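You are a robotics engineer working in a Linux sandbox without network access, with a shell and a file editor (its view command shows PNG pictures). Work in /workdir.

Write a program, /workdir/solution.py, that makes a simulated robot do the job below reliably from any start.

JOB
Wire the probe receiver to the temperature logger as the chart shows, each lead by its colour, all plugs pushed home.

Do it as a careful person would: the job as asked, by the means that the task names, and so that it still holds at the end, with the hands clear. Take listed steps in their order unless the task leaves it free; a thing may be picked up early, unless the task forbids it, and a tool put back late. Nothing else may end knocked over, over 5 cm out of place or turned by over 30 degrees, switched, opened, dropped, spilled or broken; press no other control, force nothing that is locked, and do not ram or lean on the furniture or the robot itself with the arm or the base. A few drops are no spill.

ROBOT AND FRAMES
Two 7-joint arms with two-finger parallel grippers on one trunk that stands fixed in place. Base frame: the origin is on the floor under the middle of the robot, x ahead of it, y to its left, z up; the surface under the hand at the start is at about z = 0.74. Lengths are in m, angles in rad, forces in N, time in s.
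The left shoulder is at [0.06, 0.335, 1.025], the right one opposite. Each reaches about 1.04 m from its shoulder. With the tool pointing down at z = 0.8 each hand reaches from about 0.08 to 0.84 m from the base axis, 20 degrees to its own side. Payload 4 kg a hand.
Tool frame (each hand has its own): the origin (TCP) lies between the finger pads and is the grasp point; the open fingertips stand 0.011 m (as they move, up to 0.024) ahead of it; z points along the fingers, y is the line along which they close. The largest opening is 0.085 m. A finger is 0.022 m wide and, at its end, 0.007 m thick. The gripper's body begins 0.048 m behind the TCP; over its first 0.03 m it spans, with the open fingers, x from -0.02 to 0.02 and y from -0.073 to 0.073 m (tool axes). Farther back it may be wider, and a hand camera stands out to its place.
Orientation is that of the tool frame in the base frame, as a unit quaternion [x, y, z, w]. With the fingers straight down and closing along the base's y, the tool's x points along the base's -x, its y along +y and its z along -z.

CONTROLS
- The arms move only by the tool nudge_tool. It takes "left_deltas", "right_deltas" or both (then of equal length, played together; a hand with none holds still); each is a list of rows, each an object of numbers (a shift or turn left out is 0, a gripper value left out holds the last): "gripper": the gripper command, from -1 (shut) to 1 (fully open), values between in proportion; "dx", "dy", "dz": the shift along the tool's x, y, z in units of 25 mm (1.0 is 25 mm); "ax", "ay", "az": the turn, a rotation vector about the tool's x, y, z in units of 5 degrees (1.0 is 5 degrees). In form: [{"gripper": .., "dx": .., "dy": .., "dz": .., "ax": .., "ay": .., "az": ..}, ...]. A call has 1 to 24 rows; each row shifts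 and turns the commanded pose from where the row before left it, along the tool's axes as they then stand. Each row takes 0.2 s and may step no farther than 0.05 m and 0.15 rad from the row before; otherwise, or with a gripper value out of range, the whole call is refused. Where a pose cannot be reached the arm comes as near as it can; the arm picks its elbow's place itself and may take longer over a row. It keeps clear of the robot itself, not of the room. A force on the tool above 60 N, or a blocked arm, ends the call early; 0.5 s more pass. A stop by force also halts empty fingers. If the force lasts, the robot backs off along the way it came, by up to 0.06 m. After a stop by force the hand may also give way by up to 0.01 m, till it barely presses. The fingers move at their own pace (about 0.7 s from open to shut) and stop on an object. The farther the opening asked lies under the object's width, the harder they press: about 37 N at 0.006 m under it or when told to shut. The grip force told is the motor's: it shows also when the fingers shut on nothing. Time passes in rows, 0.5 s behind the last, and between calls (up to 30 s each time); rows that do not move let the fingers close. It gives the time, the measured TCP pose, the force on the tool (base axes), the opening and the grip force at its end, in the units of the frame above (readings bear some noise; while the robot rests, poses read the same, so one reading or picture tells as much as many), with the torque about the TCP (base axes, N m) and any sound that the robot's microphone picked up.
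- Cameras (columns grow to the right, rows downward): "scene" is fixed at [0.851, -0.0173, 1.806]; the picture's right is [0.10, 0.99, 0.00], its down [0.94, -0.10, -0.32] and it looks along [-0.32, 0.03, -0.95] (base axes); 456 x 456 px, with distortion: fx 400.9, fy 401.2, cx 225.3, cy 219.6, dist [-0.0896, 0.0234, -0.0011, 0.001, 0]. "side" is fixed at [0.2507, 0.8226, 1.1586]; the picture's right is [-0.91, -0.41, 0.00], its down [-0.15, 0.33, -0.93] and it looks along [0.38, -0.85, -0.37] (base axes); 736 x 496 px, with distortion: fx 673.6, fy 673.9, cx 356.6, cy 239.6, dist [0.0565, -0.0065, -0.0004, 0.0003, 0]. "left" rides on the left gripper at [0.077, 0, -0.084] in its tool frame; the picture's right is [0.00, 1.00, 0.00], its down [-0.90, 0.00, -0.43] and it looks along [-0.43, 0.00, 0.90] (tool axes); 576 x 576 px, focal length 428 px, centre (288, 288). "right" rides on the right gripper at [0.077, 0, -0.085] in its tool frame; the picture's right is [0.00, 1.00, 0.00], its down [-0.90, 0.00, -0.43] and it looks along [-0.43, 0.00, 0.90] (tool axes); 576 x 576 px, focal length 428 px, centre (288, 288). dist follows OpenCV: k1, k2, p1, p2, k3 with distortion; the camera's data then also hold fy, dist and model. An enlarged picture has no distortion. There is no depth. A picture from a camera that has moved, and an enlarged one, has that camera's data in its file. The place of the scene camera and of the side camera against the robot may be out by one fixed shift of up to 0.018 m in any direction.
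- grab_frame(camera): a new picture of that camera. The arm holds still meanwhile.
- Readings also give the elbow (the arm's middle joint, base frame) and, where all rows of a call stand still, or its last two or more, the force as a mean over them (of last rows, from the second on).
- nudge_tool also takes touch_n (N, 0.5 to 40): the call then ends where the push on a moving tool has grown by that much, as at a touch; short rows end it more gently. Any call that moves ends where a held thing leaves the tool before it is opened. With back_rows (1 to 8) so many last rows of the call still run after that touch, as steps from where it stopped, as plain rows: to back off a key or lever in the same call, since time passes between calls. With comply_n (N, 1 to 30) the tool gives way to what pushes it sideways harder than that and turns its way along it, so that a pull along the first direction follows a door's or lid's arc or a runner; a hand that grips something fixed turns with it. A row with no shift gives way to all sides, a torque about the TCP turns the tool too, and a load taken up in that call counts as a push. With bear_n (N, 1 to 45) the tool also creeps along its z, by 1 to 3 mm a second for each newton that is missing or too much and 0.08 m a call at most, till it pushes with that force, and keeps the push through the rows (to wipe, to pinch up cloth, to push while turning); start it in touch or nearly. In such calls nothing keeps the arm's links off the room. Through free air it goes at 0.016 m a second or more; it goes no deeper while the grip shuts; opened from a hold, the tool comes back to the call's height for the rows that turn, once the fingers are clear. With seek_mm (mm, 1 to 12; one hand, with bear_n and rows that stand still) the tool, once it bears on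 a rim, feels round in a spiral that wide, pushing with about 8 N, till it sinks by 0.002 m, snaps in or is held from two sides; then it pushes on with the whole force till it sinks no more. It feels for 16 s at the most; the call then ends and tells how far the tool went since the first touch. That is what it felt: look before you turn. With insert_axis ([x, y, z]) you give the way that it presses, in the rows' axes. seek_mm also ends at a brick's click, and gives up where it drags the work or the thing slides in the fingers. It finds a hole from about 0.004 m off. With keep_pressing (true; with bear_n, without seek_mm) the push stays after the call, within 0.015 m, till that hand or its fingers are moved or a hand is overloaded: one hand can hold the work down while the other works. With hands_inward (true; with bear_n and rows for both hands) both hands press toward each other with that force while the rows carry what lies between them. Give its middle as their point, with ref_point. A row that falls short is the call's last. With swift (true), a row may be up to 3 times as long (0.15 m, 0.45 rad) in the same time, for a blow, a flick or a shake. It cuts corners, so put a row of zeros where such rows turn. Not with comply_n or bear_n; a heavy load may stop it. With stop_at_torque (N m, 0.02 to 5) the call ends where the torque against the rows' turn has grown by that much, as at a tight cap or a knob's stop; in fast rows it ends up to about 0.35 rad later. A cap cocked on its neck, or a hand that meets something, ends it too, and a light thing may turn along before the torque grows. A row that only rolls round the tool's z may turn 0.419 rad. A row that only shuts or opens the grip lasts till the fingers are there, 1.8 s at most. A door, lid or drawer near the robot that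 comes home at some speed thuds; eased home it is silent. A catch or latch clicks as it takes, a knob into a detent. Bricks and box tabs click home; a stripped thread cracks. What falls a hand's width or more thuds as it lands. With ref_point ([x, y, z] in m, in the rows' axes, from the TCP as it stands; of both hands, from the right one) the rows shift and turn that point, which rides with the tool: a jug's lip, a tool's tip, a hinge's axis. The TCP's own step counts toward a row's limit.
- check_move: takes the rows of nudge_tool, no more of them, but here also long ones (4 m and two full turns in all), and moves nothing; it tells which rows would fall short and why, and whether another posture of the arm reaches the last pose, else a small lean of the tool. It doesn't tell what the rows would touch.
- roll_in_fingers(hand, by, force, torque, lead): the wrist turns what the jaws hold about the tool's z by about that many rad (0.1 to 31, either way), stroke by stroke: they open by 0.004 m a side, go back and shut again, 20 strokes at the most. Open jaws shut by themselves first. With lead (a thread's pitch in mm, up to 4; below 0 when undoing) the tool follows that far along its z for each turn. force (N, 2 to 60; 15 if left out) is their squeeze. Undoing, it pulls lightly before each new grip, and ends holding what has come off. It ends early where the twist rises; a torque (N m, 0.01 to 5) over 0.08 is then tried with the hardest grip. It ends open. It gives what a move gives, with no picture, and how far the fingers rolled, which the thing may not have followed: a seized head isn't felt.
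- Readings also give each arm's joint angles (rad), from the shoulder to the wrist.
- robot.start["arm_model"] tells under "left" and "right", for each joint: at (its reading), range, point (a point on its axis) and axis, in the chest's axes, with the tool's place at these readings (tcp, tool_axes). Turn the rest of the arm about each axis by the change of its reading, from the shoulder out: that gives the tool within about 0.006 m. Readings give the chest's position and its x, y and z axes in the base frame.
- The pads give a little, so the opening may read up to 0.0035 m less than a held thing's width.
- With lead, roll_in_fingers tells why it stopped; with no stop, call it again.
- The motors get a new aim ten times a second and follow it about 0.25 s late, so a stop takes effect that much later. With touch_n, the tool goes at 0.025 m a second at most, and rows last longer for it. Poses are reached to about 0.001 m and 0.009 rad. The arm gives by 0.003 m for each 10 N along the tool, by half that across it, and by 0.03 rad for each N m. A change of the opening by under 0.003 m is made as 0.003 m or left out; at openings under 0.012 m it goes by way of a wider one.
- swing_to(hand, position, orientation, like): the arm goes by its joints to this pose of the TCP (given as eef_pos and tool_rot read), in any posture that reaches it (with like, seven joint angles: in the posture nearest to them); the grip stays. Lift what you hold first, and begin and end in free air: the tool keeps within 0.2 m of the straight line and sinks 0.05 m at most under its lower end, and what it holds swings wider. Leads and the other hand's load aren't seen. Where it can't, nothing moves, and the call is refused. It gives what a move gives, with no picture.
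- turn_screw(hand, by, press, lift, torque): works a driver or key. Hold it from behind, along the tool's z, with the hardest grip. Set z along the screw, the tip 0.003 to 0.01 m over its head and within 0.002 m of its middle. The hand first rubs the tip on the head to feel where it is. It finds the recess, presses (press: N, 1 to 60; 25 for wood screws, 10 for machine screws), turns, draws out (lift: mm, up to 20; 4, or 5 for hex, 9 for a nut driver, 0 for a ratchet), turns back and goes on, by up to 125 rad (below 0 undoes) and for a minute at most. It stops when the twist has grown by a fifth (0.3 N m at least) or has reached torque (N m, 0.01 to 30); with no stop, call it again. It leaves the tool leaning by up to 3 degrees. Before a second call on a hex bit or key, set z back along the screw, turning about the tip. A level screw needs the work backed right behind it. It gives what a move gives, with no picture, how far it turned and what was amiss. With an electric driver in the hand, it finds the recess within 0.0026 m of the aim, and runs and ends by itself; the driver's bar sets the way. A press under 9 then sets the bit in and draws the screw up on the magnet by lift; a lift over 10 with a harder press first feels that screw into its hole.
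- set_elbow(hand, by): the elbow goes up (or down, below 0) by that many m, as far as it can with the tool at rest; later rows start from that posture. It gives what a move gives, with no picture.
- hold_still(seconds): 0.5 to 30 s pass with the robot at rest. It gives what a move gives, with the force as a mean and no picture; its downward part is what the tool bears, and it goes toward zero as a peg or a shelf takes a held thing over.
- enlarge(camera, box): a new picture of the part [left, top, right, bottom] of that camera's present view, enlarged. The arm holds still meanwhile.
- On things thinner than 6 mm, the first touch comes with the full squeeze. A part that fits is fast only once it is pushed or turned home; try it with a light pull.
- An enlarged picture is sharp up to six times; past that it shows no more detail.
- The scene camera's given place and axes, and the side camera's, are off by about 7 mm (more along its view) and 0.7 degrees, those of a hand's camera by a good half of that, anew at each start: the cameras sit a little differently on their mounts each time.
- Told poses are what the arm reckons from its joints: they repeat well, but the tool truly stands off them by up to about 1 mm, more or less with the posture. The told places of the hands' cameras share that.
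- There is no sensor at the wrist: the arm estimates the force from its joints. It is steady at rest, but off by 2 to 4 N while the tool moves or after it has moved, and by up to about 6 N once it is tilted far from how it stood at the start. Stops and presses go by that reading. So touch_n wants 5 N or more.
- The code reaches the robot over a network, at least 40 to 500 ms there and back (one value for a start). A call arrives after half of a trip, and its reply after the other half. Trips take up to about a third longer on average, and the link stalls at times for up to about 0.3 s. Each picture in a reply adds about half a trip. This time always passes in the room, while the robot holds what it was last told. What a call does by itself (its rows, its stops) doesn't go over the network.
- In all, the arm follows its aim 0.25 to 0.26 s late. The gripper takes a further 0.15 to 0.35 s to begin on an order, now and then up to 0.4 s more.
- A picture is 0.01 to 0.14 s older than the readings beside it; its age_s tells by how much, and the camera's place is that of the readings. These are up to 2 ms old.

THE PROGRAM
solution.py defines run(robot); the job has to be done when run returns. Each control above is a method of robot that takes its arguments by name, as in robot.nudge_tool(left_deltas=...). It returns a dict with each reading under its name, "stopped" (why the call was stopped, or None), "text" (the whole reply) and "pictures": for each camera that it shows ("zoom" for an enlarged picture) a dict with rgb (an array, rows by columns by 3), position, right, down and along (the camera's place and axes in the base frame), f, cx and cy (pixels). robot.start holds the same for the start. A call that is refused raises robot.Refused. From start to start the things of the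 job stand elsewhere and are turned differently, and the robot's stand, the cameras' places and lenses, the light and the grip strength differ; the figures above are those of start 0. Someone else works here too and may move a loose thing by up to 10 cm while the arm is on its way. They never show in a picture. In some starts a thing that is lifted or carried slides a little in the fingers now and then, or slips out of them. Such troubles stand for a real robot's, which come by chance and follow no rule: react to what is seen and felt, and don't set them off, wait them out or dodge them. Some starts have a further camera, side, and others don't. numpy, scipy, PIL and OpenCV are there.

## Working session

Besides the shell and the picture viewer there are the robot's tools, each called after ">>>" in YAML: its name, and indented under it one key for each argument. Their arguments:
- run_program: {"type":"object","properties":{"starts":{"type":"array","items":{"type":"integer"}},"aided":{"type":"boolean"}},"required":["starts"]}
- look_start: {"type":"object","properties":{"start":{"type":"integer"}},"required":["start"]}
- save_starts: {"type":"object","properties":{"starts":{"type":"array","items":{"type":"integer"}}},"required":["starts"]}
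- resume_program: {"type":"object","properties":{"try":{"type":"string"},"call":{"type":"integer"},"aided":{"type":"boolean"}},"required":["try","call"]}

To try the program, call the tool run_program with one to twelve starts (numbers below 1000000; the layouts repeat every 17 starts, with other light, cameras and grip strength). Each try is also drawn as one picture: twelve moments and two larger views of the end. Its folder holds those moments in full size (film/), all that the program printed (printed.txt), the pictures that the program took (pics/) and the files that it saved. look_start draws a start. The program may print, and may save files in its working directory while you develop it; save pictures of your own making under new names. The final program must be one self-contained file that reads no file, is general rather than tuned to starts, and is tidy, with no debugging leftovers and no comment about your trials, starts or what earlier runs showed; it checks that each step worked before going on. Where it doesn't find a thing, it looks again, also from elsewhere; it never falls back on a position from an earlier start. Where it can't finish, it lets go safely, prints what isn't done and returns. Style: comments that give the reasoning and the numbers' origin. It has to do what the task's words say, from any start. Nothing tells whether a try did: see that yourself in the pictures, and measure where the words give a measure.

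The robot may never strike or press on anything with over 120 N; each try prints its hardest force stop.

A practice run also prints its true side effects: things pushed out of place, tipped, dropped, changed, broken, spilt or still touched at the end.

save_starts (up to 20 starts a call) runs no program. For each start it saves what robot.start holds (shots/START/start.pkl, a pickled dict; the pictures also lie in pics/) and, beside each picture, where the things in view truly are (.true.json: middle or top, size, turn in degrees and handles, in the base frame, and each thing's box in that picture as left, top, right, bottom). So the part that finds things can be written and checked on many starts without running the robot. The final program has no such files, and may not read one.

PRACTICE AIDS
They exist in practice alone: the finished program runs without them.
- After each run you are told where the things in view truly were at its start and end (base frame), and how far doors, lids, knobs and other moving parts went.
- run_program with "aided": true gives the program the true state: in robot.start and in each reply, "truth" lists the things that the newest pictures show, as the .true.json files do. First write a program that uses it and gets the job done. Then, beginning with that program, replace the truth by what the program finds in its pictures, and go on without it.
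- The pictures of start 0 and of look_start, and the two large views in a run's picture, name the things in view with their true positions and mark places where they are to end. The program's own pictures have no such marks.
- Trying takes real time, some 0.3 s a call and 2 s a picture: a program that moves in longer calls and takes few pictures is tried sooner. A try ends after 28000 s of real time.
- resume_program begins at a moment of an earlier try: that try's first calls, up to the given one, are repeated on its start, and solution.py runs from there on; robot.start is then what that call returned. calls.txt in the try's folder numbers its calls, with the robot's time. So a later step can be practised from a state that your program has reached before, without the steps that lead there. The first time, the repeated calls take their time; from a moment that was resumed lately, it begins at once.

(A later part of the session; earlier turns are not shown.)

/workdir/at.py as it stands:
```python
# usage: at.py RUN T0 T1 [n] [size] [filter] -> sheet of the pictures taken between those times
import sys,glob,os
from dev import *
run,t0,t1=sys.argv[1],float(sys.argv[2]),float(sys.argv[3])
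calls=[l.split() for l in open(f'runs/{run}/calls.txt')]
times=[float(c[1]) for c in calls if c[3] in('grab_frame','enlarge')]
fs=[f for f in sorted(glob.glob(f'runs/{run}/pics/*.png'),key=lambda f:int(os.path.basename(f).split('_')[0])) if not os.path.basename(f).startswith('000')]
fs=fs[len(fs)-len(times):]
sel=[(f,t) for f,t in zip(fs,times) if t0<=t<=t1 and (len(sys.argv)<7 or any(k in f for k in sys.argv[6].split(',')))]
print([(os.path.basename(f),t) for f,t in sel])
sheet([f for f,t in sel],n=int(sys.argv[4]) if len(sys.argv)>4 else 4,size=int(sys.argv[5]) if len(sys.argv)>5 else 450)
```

View /workdir/v/a.png

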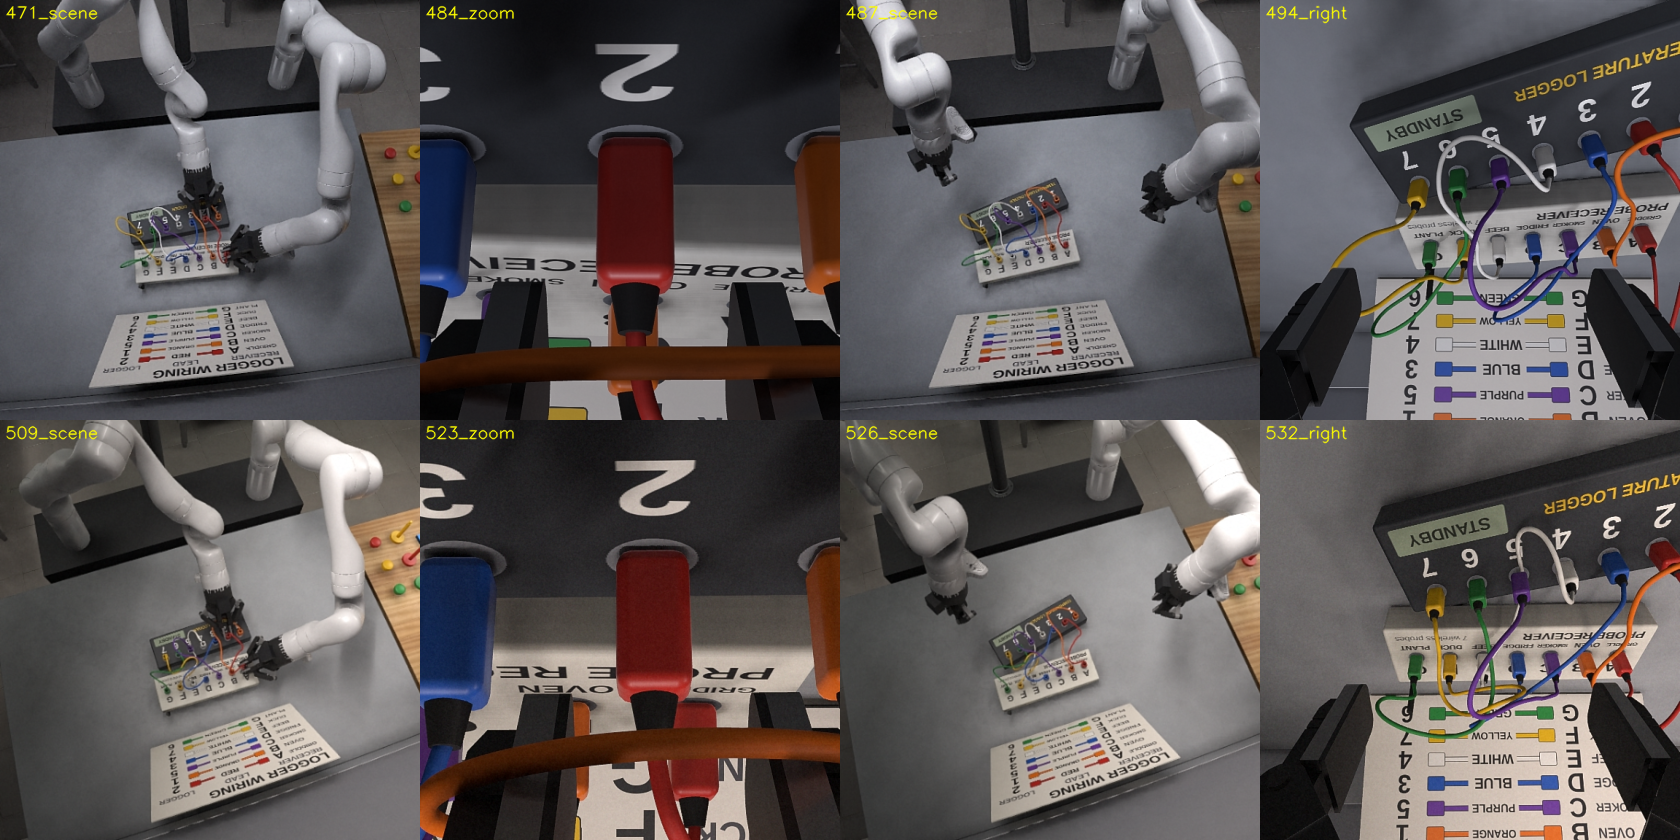

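```bash
cd /workdir && sed -n '/^===== purple/,/^===== orange/p' runs/024_start103/trace.txt | grep -E "^(ENTER|PUSH.*|RELAX|HELD) right" | cut -c1-110; sed -n '/^===== purple/,/^===== orange/p' runs/024_start106/trace.txt | grep -E "^(ENTER|PUSH.*|RELAX) left"| cut -c1-110; sed -n '/^===== white/,/^===== blue/p' runs/024_start105/trace.txt | grep -E "^(ENTER|PUSH|RELAX|HELD|RING)" | tail -16 | cut -c1-110; grep -B2 "TROUBLE 447" runs/024_start105/trace.txt | cut -c1-120 | head -1; cat runs/024*/trace.txt | grep ^SEATED | awk '{print $4}' | sort -n | tail -12 | tr '\n' ' '
```

```text
HELD right in tool [-2.  -0.2 23.1] tip [15.6 -0.1 44.9] angle 39.0 clear 5.1 score 0.87 width 0.014 True
HELD right in tool [-7.   0.  28.6] tip [10.6  0.1 50.3] angle 39.1 clear 6.2 score 0.70 width 0.014 True
ENTER right 637.2 tip [-0.1  0.7 -0.6] F [-1.2, -1.8, 8.9] grip 39.9  
HELD right in tool [-2.3  0.1 23.5] tip [15.5  0.2 45.1] angle 39.4 clear 5.1 score 0.94 width 0.014 True
ENTER right 660.5 tip [ 0.4  0.  -9.2] F [1.0, -0.5, 10.5] grip 40.0  
PUSH 13 right 671.6 tip [ 0.3  0.  -9.3] F [-1.3, -0.4, 12.8] grip 40.2  
PUSH 18 right 673.4 tip [  0.6   0.2 -10.9] F [-0.5, -1.4, 15.9] grip 39.9  
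PUSH 23 right 675.1 tip [  0.5   0.1 -11.4] F [-3.1, -2.1, 23.9] grip 40.1  
PUSH 28 right 676.9 tip [  0.6   0.2 -11.8] F [-2.2, -1.6, 28.6] grip 39.8  
PUSH 33 right 678.6 tip [  0.5   0.1 -12.2] F [-1.6, -1.5, 32.7] grip 39.8  
PUSH 39 right 680.4 tip [  0.6   0.2 -12.2] F [-3.2, -1.2, 39.1] grip 39.5 SNAP 
RELAX right 682.3 tip [  0.2  -0.2 -11.3] F [3.7, 1.4, 0.6] grip 39.8  
ENTER left 521.6 tip [ 0.5 -0.4 -8. ] F [-2.6, 0.6, 5.1] grip 29.4  
PUSH 13 left 527.3 tip [ 0.6 -0.4 -8.8] F [-4.4, 2.4, 11.8] grip 30.0  
PUSH 18 left 529.0 tip [  0.5  -0.3 -10.1] F [-1.1, 1.0, 16.3] grip 30.2  
PUSH 23 left 530.6 tip [  0.6  -0.6 -13.3] F [-2.6, 0.9, 21.4] grip 29.8 SNAP 
RELAX left 532.4 tip [  0.4  -0.4 -11.7] F [-1.4, -1.0, 1.7] grip 29.5  
PUSH 13 left 396.1 tip [  0.2  -0.5 -14. ] F [-3.8, 2.2, 11.5] grip 38.7  
PUSH 18 left 397.7 tip [  0.4  -0.6 -14. ] F [-3.2, 2.5, 18.1] grip 38.7  
PUSH 23 left 399.3 tip [  0.4  -0.6 -14. ] F [-4.0, 2.9, 23.2] grip 38.2  
PUSH 28 left 401.0 tip [  0.6  -0.7 -13.9] F [-1.6, 0.7, 28.1] grip 38.8  
PUSH 33 left 402.6 tip [  0.7  -0.9 -13.9] F [-1.7, 1.0, 32.2] grip 39.4  
PUSH 39 left 404.8 tip [  0.9  -1.  -13.9] F [-1.9, 1.0, 2.6] grip 38.6  stopped in row 5 (left hand): the arm
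PUSH 45 left 406.4 tip [  1.1  -1.6 -13.9] F [-14.5, 9.4, 36.4] grip 38.7  
RELAX left 408.3 tip [  2.3  -2.5 -13.9] F [-13.4, 8.9, 0.2] grip 39.6  
PUSH 13 right 410.0 tip [  0.8  -0.6 -14.5] F [-5.5, -3.2, 12.8] grip 39.3  
PUSH 18 right 411.6 tip [  0.8  -0.5 -14.5] F [-2.3, -1.7, 17.7] grip 39.0  
PUSH 23 right 413.2 tip [  0.9  -0.5 -14.5] F [-3.0, -2.0, 23.0] grip 38.3  
PUSH 28 right 414.9 tip [  1.3  -0.3 -14.6] F [-1.5, -1.8, 28.1] grip 38.7  
PUSH 33 right 416.5 tip [  1.7  -0.2 -14.6] F [-2.4, -2.1, 32.6] grip 39.1  
PUSH 39 right 418.2 tip [  2.   -0.1 -14.7] F [-2.5, -1.2, 38.5] grip 38.6  
PUSH 45 right 419.8 tip [  2.3  -0.1 -14.7] F [-1.7, -1.5, 45.1] grip 38.8  
RELAX right 421.7 tip [  2.3  -0.3 -15.1] F [0.5, -1.6, 2.1] grip 38.6  
   t 447.6 right [ 0.7231 -0.208   0.7788] [-3.1 12.1 12. ] F [-3.6, 2.5, 3.3] w 0.0241 q [ 0.71  1.01  0.59  1.82  0.04
0.6 0.6 0.8 0.8 1.0 1.0 1.3 1.3 1.4 1.9 2.4 7.9 
```

```bash
cd /workdir && grep -B12 "TROUBLE 447" runs/024_start105/trace.txt | grep -E "^   t|CLOSE|LYING" | cut -c1-170; python at.py 024_start105 440 449 4 400
```

```text
LYING 0.19 right along room 0.014 blue [ 0.7424 -0.2229  0.7471] [ 0.9892 -0.1451 -0.0219] tilt 88.7 roll 81 score 0.98 None
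LYING 0.30 right cross room 0.021 blue [ 0.7424 -0.2229  0.7471] [ 0.9892 -0.1451 -0.0219] tilt 88.7 roll 81 score 0.98 None
LYING 0.30 right cross room 0.053 blue [ 0.4491 -0.1765  0.747 ] [-0.9851  0.1637 -0.0531] tilt 87.0 roll 66 score 0.98 None
   t 444.1 right [ 0.6896 -0.2163  0.8397] [-0.2 -1.1 -0.7] F [0.1, -1.1, 0.2] w 0.0404 q [ 0.79  0.85  0.67  1.94  0.07 -0.25 -0.73]
CLOSE blue [ 0.7421 -0.2226  0.7464] [ 0.9875 -0.1561 -0.0233] tilt 88.7 roll 82 score 0.94 None
   t 445.8 right [ 0.7241 -0.2122  0.7887] [-2.1  7.9  1.9] F [-6.6, 5.6, 4.1] w 0.0244 q [ 0.71  0.99  0.6   1.82  0.06 -0.29 -0.74]
   t 447.6 right [ 0.7231 -0.208   0.7788] [-3.1 12.1 12. ] F [-3.6, 2.5, 3.3] w 0.0241 q [ 0.71  1.01  0.59  1.82  0.04 -0.31 -0.74]
[('270_zoom.png', 444.2), ('273_left.png', 447.7), ('274_right.png', 447.9), ('275_scene.png', 448.2)]
```

View /workdir/v/a.png

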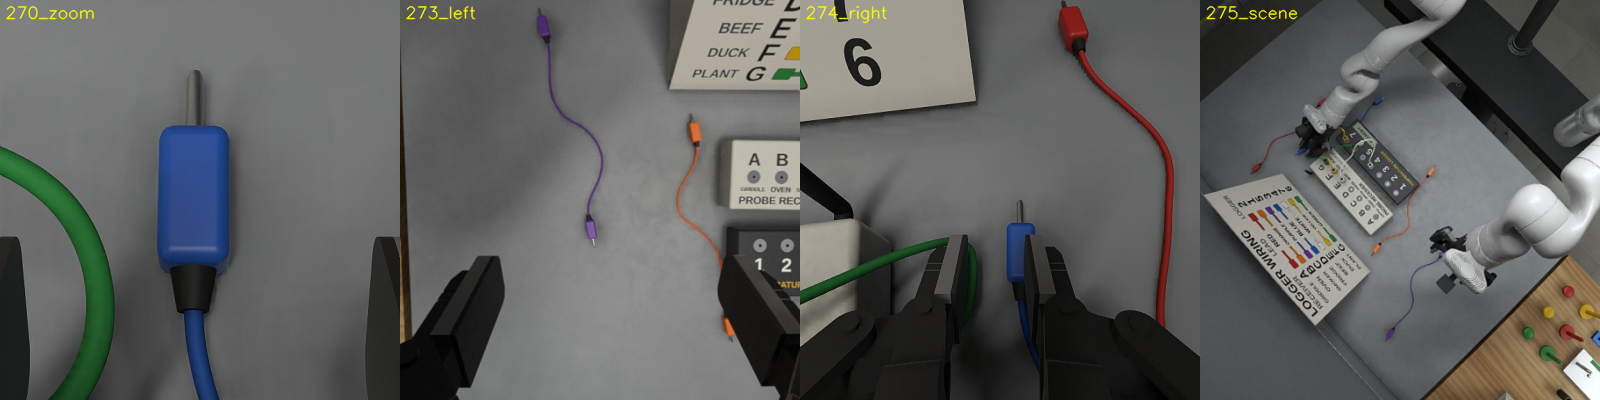

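```bash
cd /workdir && wc -l src/*.py && cat src/a_base.py src/l_holds.py src/m_arm.py
```

```text
  165 src/a_base.py
  142 src/b_sockets.py
  286 src/d_plugs.py
   84 src/e_chart.py
   81 src/l_holds.py
  147 src/m_arm.py
  585 src/n_job.py
 1490 total
from collections import namedtuple

import cv2
import numpy as np
from scipy.linalg import block_diag
from scipy.optimize import least_squares, linear_sum_assignment
from scipy.spatial.transform import Rotation

UP = np.array([0.0, 0.0, 1.0])
HANDS = ("left", "right")
OTHER = {"left": "right", "right": "left"}
SIDE = {"left": 1.0, "right": -1.0}

TABLE_Z = 0.74
BOX_HEIGHT = 0.041
SOCKETS = 7
PITCH = 0.038
RING_RADIUS = 0.009
CAMERA_AT = np.array([0.077, 0.0, -0.084])
CAMERA_AXES = np.array([[0, 1, 0], [-0.903, 0, -0.43], [-0.43, 0, 0.903]]).T
FOCAL = 428
WIDE_OPEN = 0.085
np.set_printoptions(precision=4, suppress=True, linewidth=220)  # DEV


def log(*a):  # DEV
    print(*a, file=open("trace.txt", "a"))  # DEV


def unit(v):
    v = np.asarray(v, float)
    return v / np.linalg.norm(v)


def heading(degrees):
    a = np.radians(degrees)
    return np.array([np.cos(a), np.sin(a), 0.0])


def azimuth(v):
    return float(np.degrees(np.arctan2(v[1], v[0])))


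def wrap(degrees, about=0.0):
    return (degrees - about + 180.0) % 360.0 - 180.0 + about


def turn(rotvec):
    return Rotation.from_rotvec(rotvec).as_matrix()


def rotvec(matrix):
    return Rotation.from_matrix(matrix).as_rotvec()


def tool_axes(yaw, lean=0.0):
    """Fingers down with the camera toward `yaw`; `lean` lays the wrist over to that side."""
    side, a = heading(yaw), np.radians(lean)
    z = -UP * np.cos(a) - side * np.sin(a)
    x = side * np.cos(a) - UP * np.sin(a)
    return np.column_stack([x, np.cross(z, x), z])


class Camera:
    """What is learnt about a hand's camera: its colour gain and its mounting error (shift, then turn)."""

    def __init__(self, picture):
        # The upper half of a hand's first picture is mostly grey table, which is scaled to 110.
        self.gain = 110 / np.maximum(np.median(picture["rgb"][:300].reshape(-1, 3), 0), 1)
        self.mount = np.zeros(6)


class View:
    """A picture, freed of its camera's colour cast, with the pinhole model that goes with it."""

    def __init__(self, picture, camera):
        self.camera = camera
        self.rgb = (picture["rgb"] * camera.gain).astype(np.float32)
        self.size = np.array(self.rgb.shape[1::-1])
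        # The told centre counts from the picture's corner, OpenCV from the first pixel's middle.
        self.K = np.array([[picture["f"], 0, picture["cx"] - 0.5], [0, picture["f"], picture["cy"] - 0.5], [0, 0, 1]])
        u, _, vt = np.linalg.svd(np.column_stack([picture[k] for k in ("right", "down", "along")]))
        self.told = np.asarray(picture["position"], float), u @ vt
        self.blurred = {}
        self.correct()

    def correct(self):
        position, axes = self.told
        self.position = position + axes @ self.camera.mount[:3]
        self.axes = axes @ turn(self.camera.mount[3:])

    def smoothed(self, step):
        """The picture smoothed for sampling every `step` pixels, and the step in colour that its grain still makes."""
        level = max(0, int(round(2 * np.log2(2 * step))))
        if level not in self.blurred:
            image = cv2.GaussianBlur(self.rgb, (0, 0), 0.5 * 2 ** (level / 2))
            coarse = image[::2 + level, ::2 + level]
            # Second differences leave smooth shading out; they are root three times as noisy as first ones.
            rough = np.linalg.norm(np.diff(coarse, 2, axis=1), axis=-1)
            self.blurred[level] = image, np.percentile(rough, 30) / 0.77 / np.sqrt(3)
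        return self.blurred[level]

    def project(self, points):
        c = (np.asarray(points) - self.position) @ self.axes @ self.K.T
        return c[..., :2] / np.maximum(c[..., 2:], 1e-3)

    def ray(self, pixels):
        pixels = np.asarray(pixels, float)
        d = np.concatenate([pixels, np.ones(pixels.shape[:-1] + (1,))], -1)
        d = d @ np.linalg.inv(self.K).T @ self.axes.T
        return d / np.linalg.norm(d, axis=-1, keepdims=True)

    def at_height(self, pixels, z):
        d = self.ray(pixels)
        return self.position + d * (z - self.position[2]) / d[..., 2:]

    def flatten(self, origin, across, down, size, image=None):
        """Resamples the plane whose pixel (column, row) lies at origin + column*across + row*down."""
        H = self.K @ self.axes.T @ np.column_stack([across, down, origin - self.position])
        flags = cv2.INTER_LINEAR | cv2.WARP_INVERSE_MAP
        flat = cv2.warpPerspective(self.rgb if image is None else image, H, size, flags=flags)
        seen = cv2.warpPerspective(np.full(self.rgb.shape[:2], 255, np.uint8), H, size, flags=flags) == 255
        columns, rows = np.arange(size[0]), np.arange(size[1])[:, None]
        return flat, seen & (H[2, 0] * columns + H[2, 1] * rows + H[2, 2] > 0)


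class Plan:
    """A level rectangle seen from above, upright for the robot: x runs up, y to the left."""

    def __init__(self, low, high, z, step):
        self.origin = np.array([high[0], high[1], z])
        self.across, self.down = np.array([0, -step, 0.0]), np.array([-step, 0, 0.0])
        self.size = int((high[1] - low[1]) / step) + 1, int((high[0] - low[0]) / step) + 1
        self.step = step

    def draw(self, view, image=None):
        return view.flatten(self.origin, self.across, self.down, self.size, image)

    def place(self, pixels):
        pixels = np.asarray(pixels, float)
        return self.origin + pixels[..., :1] * self.across + pixels[..., 1:] * self.down

    def pixel(self, points):
        d = self.origin - np.asarray(points, float)
        return np.stack([d[..., 1], d[..., 0]], -1) / self.step


def sample(image, pixels):
    """Bilinear samples of an image at an array of (column, row)."""
    flat = np.asarray(pixels, np.float32).reshape(-1, 2)
    count = len(flat)
    flat = np.concatenate([flat, np.zeros((-count % 1024, 2), np.float32)]).reshape(-1, 1024, 2)
    got = cv2.remap(image, flat, None, cv2.INTER_LINEAR, borderMode=cv2.BORDER_REPLICATE)
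    return got.reshape((-1,) + image.shape[2:])[:count].reshape(np.shape(pixels)[:-1] + image.shape[2:])


def grey(rgb):
    return rgb.astype(np.float32).mean(-1)


def peaks(score, least, spacing):
    """(column, row) of the local maxima of a score map, the best first."""
    top = cv2.dilate(score, np.ones((spacing, spacing), np.uint8))
    rows, columns = np.nonzero((score >= top) & (score > least))
    return np.column_stack([columns, rows])[np.argsort(-score[rows, columns])]


# ---------------------------------------------------------------- holds

# The cord leaves a plug along its axis, so the hand has to lean out of its way. At 41 degrees the cord clears
# the gripper's body, and the camera, which is then underneath, still clears the boxes.
LEAN = 41
FINGER_CORNERS = np.array([[-0.011, 0, 0.024], [0.011, 0, 0.024]])
WRIST = 0.31  # from the TCP back to the wrist's bending joint, by the arm model
SHOULDER = np.array([0.06, 0.335, 1.025])
# Points on the hand's hull with the fingers a third open: tips, links, knuckles, body and camera.
HULL = np.array([(x, side * y, z) for side in (-1, 1) for x, y, z in (
    (-0.011, 0.021, 0.024), (0.011, 0.021, 0.024), (-0.013, 0.035, -0.02), (0.013, 0.035, -0.02),
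    (-0.02, 0.062, -0.07), (0.02, 0.062, -0.07), (-0.04, 0.04, -0.14), (0.04, 0.04, -0.14), (0.1, 0.03, -0.08))])


def eye_pose(target, yaw, lean, distance):
    """The tool's pose that puts the target in the middle of its camera's picture."""
    axes = tool_axes(yaw, lean)
    return target - axes @ (CAMERA_AT + distance * CAMERA_AXES[:, 2]), axes


def hold_pose(plug, side, lean=LEAN):
    """The tool on a plug, leaning from its axis toward `side`, with the fingers 5 mm short of its front face."""
    a = plug.axis
    side = unit(side - a * (a @ side))
    c, s = np.cos(np.radians(lean)), np.sin(np.radians(lean))
    x, z = c * side + s * a, c * a - s * side
    back = FINGER_CORNERS[1] @ [s, 0, c] - BODY[2] + 0.005
    # 9 mm off the axis the pads still cover the plug's whole width.
    return plug.centre - back * a + 0.009 * side, np.column_stack([x, np.cross(z, x), z])


def over_table(pose, gap):
    """The pose, raised or lowered until the fingers stand that far above the table."""
    return shifted(pose, (TABLE_Z + gap - (pose[0] + FINGER_CORNERS @ pose[1].T)[:, 2].min()) * UP)


def pick_pose(plug, crosswise):
    """The tool on a lying plug: from behind, as it is held for a socket, or else from straight above."""
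    if crosswise:
        return over_table((plug.centre, tool_axes(wrap(2 * azimuth(plug.axis)) / 2)), 0.005)
    pose = hold_pose(Plug.along(plug.centre, plug.axis, UP), UP)
    return max(pose, over_table(pose, 0.0025), key=lambda pose: pose[0][2])


def reach(hand, pose):
    """From a shoulder to its wrist; the arm spans 0.27 to 0.73 m of this."""
    return pose[0] - WRIST * pose[1][:, 2] - SHOULDER * [1, SIDE[hand], 1]


def within_reach(hand, pose):
    """The pose, drawn toward the shoulder if the arm would be nearly straight in it."""
    arm = reach(hand, pose)
    return shifted(pose, -unit(arm) * max(np.linalg.norm(arm) - 0.7, 0))


def lean_of(held):
    """The angle from the fingers to the pin of a held plug."""
    return float(np.degrees(np.arctan2(held.axis[0], held.axis[2])))


def fit_for_socket(held):
    """Whether the plug can go home in this hold: the fingers clear the box, and the pads reach past its axis."""
    corners = (FINGER_CORNERS - held.centre) @ np.column_stack([held.axis, np.cross([0, 1, 0], held.axis)])
    return held.score > 0.4 and abs(lean_of(held) - LEAN) < 13 and 0.002 < corners[1, 0] < 0.012 and corners[0, 1] < 0


def hanging_pose(held, axes, place):
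    """The holder's pose in which the lead's other pin just touches the table at that place."""
    plug = held.out_of((np.zeros(3), axes))
    # Hanging straight, the far pin ends 0.327 m from this boot; bending down uses up to 0.045 m and sets it 0.04 m aside.
    bend = np.arccos(np.clip(plug.axis[2], -1, 1)) / 2
    out = unit(-plug.axis * [1, 1, 0] + 1e-3 * axes[:, 2] * [1, 1, 0])
    boot = plug.centre + BOOT[1, 0] * plug.axis
    return place - boot - 0.04 * np.sin(bend) * out + (0.327 - 0.045 * (1 - np.cos(bend))) * UP, axes


def laying_axes(held, yaw):
    """The tool's axes that make a held plug level, with its pin toward `yaw`."""
    return tool_axes(yaw + 180 * (lean_of(held) < 0), abs(lean_of(held)) - 90)


# ---------------------------------------------------------------- moving

def yaw_of(axes):
    """The tool's heading, counted so that a turn never crosses the stop of the wrist's last joint."""
    return wrap(azimuth(axes[:, 1]) + 90, 60)


def shifted(pose, by):
    return pose[0] + by, pose[1]


def backed(pose, by):
    return shifted(pose, -by * pose[1][:, 2])


def split_turn(a, b):
    """The turn from one pose to another, as a turn about the vertical and a rest about the tool's axes."""
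    swivel = np.radians(yaw_of(b[1]) - yaw_of(a[1])) * UP
    return swivel, rotvec(a[1].T @ turn(-swivel) @ b[1])


def row_between(a, b):
    shift = a[1].T @ (b[0] - a[0]) / 0.025
    spin = np.degrees(rotvec(a[1].T @ b[1])) / 5
    return dict(zip(("dx", "dy", "dz", "ax", "ay", "az"), map(float, np.r_[shift, spin])))


def grip_command(opening):
    return float(np.clip(2 * opening / WIDE_OPEN - 1, -1, 1))


class Arms:
    """The two arms: turns lists of poses into rows, and keeps the latest readings."""

    def __init__(self, robot):
        self.robot = robot
        self.reading = robot.start
        self.cameras = {hand: Camera(robot.start["pictures"][hand]) for hand in HANDS}

    def pose(self, hand):
        return (np.array(self.reading[hand + "_eef_pos"], float),
                Rotation.from_quat(self.reading[hand + "_tool_rot"]).as_matrix())

    def width(self, hand):
        return self.reading[hand + "_grip_width"]

    def force(self, hand):
        return np.array(self.reading[hand + "_wrist_force"], float)

    def look(self, hand, at=None, radius=0.04):
        """A picture from a hand's camera; with `at`, an enlarged one of a ball round that place."""
        if at is None:
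            reply = self.robot.grab_frame(camera=hand)
            self.truth(reply)  # DEV
            return View(reply["pictures"][hand], self.cameras[hand])
        position, axes = self.pose(hand)
        x, y, z = CAMERA_AXES.T @ (axes.T @ (at - position) - CAMERA_AT)
        half = int(np.clip(FOCAL * radius / z, 48, 288))
        middle = np.clip(288 + FOCAL * np.array([x, y]) / z, half, 576 - half).astype(int)
        reply = self.robot.enlarge(camera=hand, box=[*map(int, middle - half), *map(int, middle + half)])
        self.truth(reply)  # DEV
        return View(reply["pictures"]["zoom"], self.cameras[hand])

    def truth(self, reply):  # DEV
        self.last_truth = reply.get("truth")  # DEV
        self.count = getattr(self, "count", 0) + 1  # DEV
        log("   pic", self.count)  # DEV

    def swing(self, hand, pose, like):
        """Goes to a pose by the joints, ending in the posture nearest to `like`."""
        self.reading = self.robot.swing_to(hand=hand, position=[float(v) for v in pose[0]], like=like,
                                           orientation=[float(v) for v in Rotation.from_matrix(pose[1]).as_quat()])
        self.trace([hand])  # DEV

    def nudge(self, rows, **options):
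        self.reading = self.robot.nudge_tool(**{hand + "_deltas": some for hand, some in rows.items()}, **options)

    def miss(self, hand, goal):
        """How far a hand is from a pose; a turn counts as it moves a point 0.1 m away."""
        position, axes = self.pose(hand)
        return np.linalg.norm(position - goal[0]) + 0.1 * np.linalg.norm(rotvec(axes.T @ goal[1]))

    def tracks(self, paths, step):
        """Divides {hand: [pose, ...]} into rows, leg by leg; `step` is a row's length, or one for each leg."""
        tracks = {hand: [self.pose(hand)] for hand in paths}
        poses = list(zip(*paths.values()))
        for ends, length in zip(poses, np.broadcast_to(step, len(poses))):
            legs = [(track, track[-1], end, *split_turn(track[-1], end)) for track, end in zip(tracks.values(), ends)]
            # A row may turn 0.15 rad.
            count = max(max(np.linalg.norm(b[0] - a[0]) / length, np.linalg.norm(a[1].T @ swivel + rest) / 0.12)
                        for _, a, b, swivel, rest in legs)
            for share in np.linspace(0, 1, max(1, int(np.ceil(count))) + 1)[1:]:
                for track, a, b, swivel, rest in legs:
                    track.append((a[0] + share * (b[0] - a[0]), turn(share * swivel) @ a[1] @ turn(share * rest)))
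        return {hand: track[1:] for hand, track in tracks.items()}

    def rows(self, tracks):
        """The rows of one call: from where the hands are, along the first 24 poses of their tracks."""
        return {hand + "_deltas": [row_between(a, b) for a, b in zip([self.pose(hand)] + track, track[:24])]
                for hand, track in tracks.items()}

    def can_move(self, paths):
        reply = self.robot.check_move(**self.rows(self.tracks(paths, 0.04)))
        log("   CHECK", reply["text"][:300])  # DEV
        return "short by" not in reply["text"]

    def move(self, paths, step=0.04, opening=None, **options):
        """Plays the hands' paths together; tells whether they got to the end."""
        tracks = self.tracks(paths, step)
        while all(tracks.values()):
            rows = self.rows(tracks)
            if opening is not None:
                for some in rows.values():
                    some[0]["gripper"] = grip_command(opening)
            self.reading = self.robot.nudge_tool(**rows, **options)
            self.trace(paths, tracks, 23)  # DEV
            short = "out of reach" in self.reading["text"]
            if self.reading["stopped"] or (short and any(self.miss(hand, track[:24][-1]) > 0.05 for hand, track in tracks.items())):
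                return False
            tracks = {hand: track[24:] for hand, track in tracks.items()}
            if short and all(tracks.values()):
                way_back = self.tracks({hand: track[:1] for hand, track in tracks.items()}, 0.02)
                tracks = {hand: way_back[hand] + track[1:] for hand, track in tracks.items()}
        return not short

    def grip(self, hands, opening):
        self.nudge({hand: [{"gripper": grip_command(opening)}] for hand in hands})
        self.trace(hands)  # DEV

    def press(self, hand, force, aside=np.zeros(3), rows=5, **options):
        """Shifts `aside`, bears straight down with that force and keeps it up; tells whether something snapped."""
        pose = self.pose(hand)
        self.nudge({hand: [row_between(pose, shifted(pose, aside))] + [{}] * (rows - 1)}, bear_n=force,
                   insert_axis=[float(v) for v in pose[1].T @ -UP], **options)
        return "snap" in self.reading["text"]

    def trace(self, hands, tracks=None, last=None):  # DEV
        r = self.reading  # DEV
        extra = [l for l in r["text"].split("\n") if not l.startswith(("stops so far", "clock", "left_", "right_", "chest", "left joints", "right joints"))]  # DEV
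        for h in hands:  # DEV
            p = self.pose(h)[0]  # DEV
            e = "" if tracks is None else ((p - tracks[h][min(last, len(tracks[h]) - 1)][0]) * 1000).round(1)  # DEV
            log("   t", r["clock"], h, p, e, "F", r[h + "_wrist_force"], "w", r[h + "_grip_width"], "q", np.round(r[h + "_joint angles"], 2))  # DEV
        if extra:  # DEV
            log("   NOTE", r["clock"], extra)  # DEV
```

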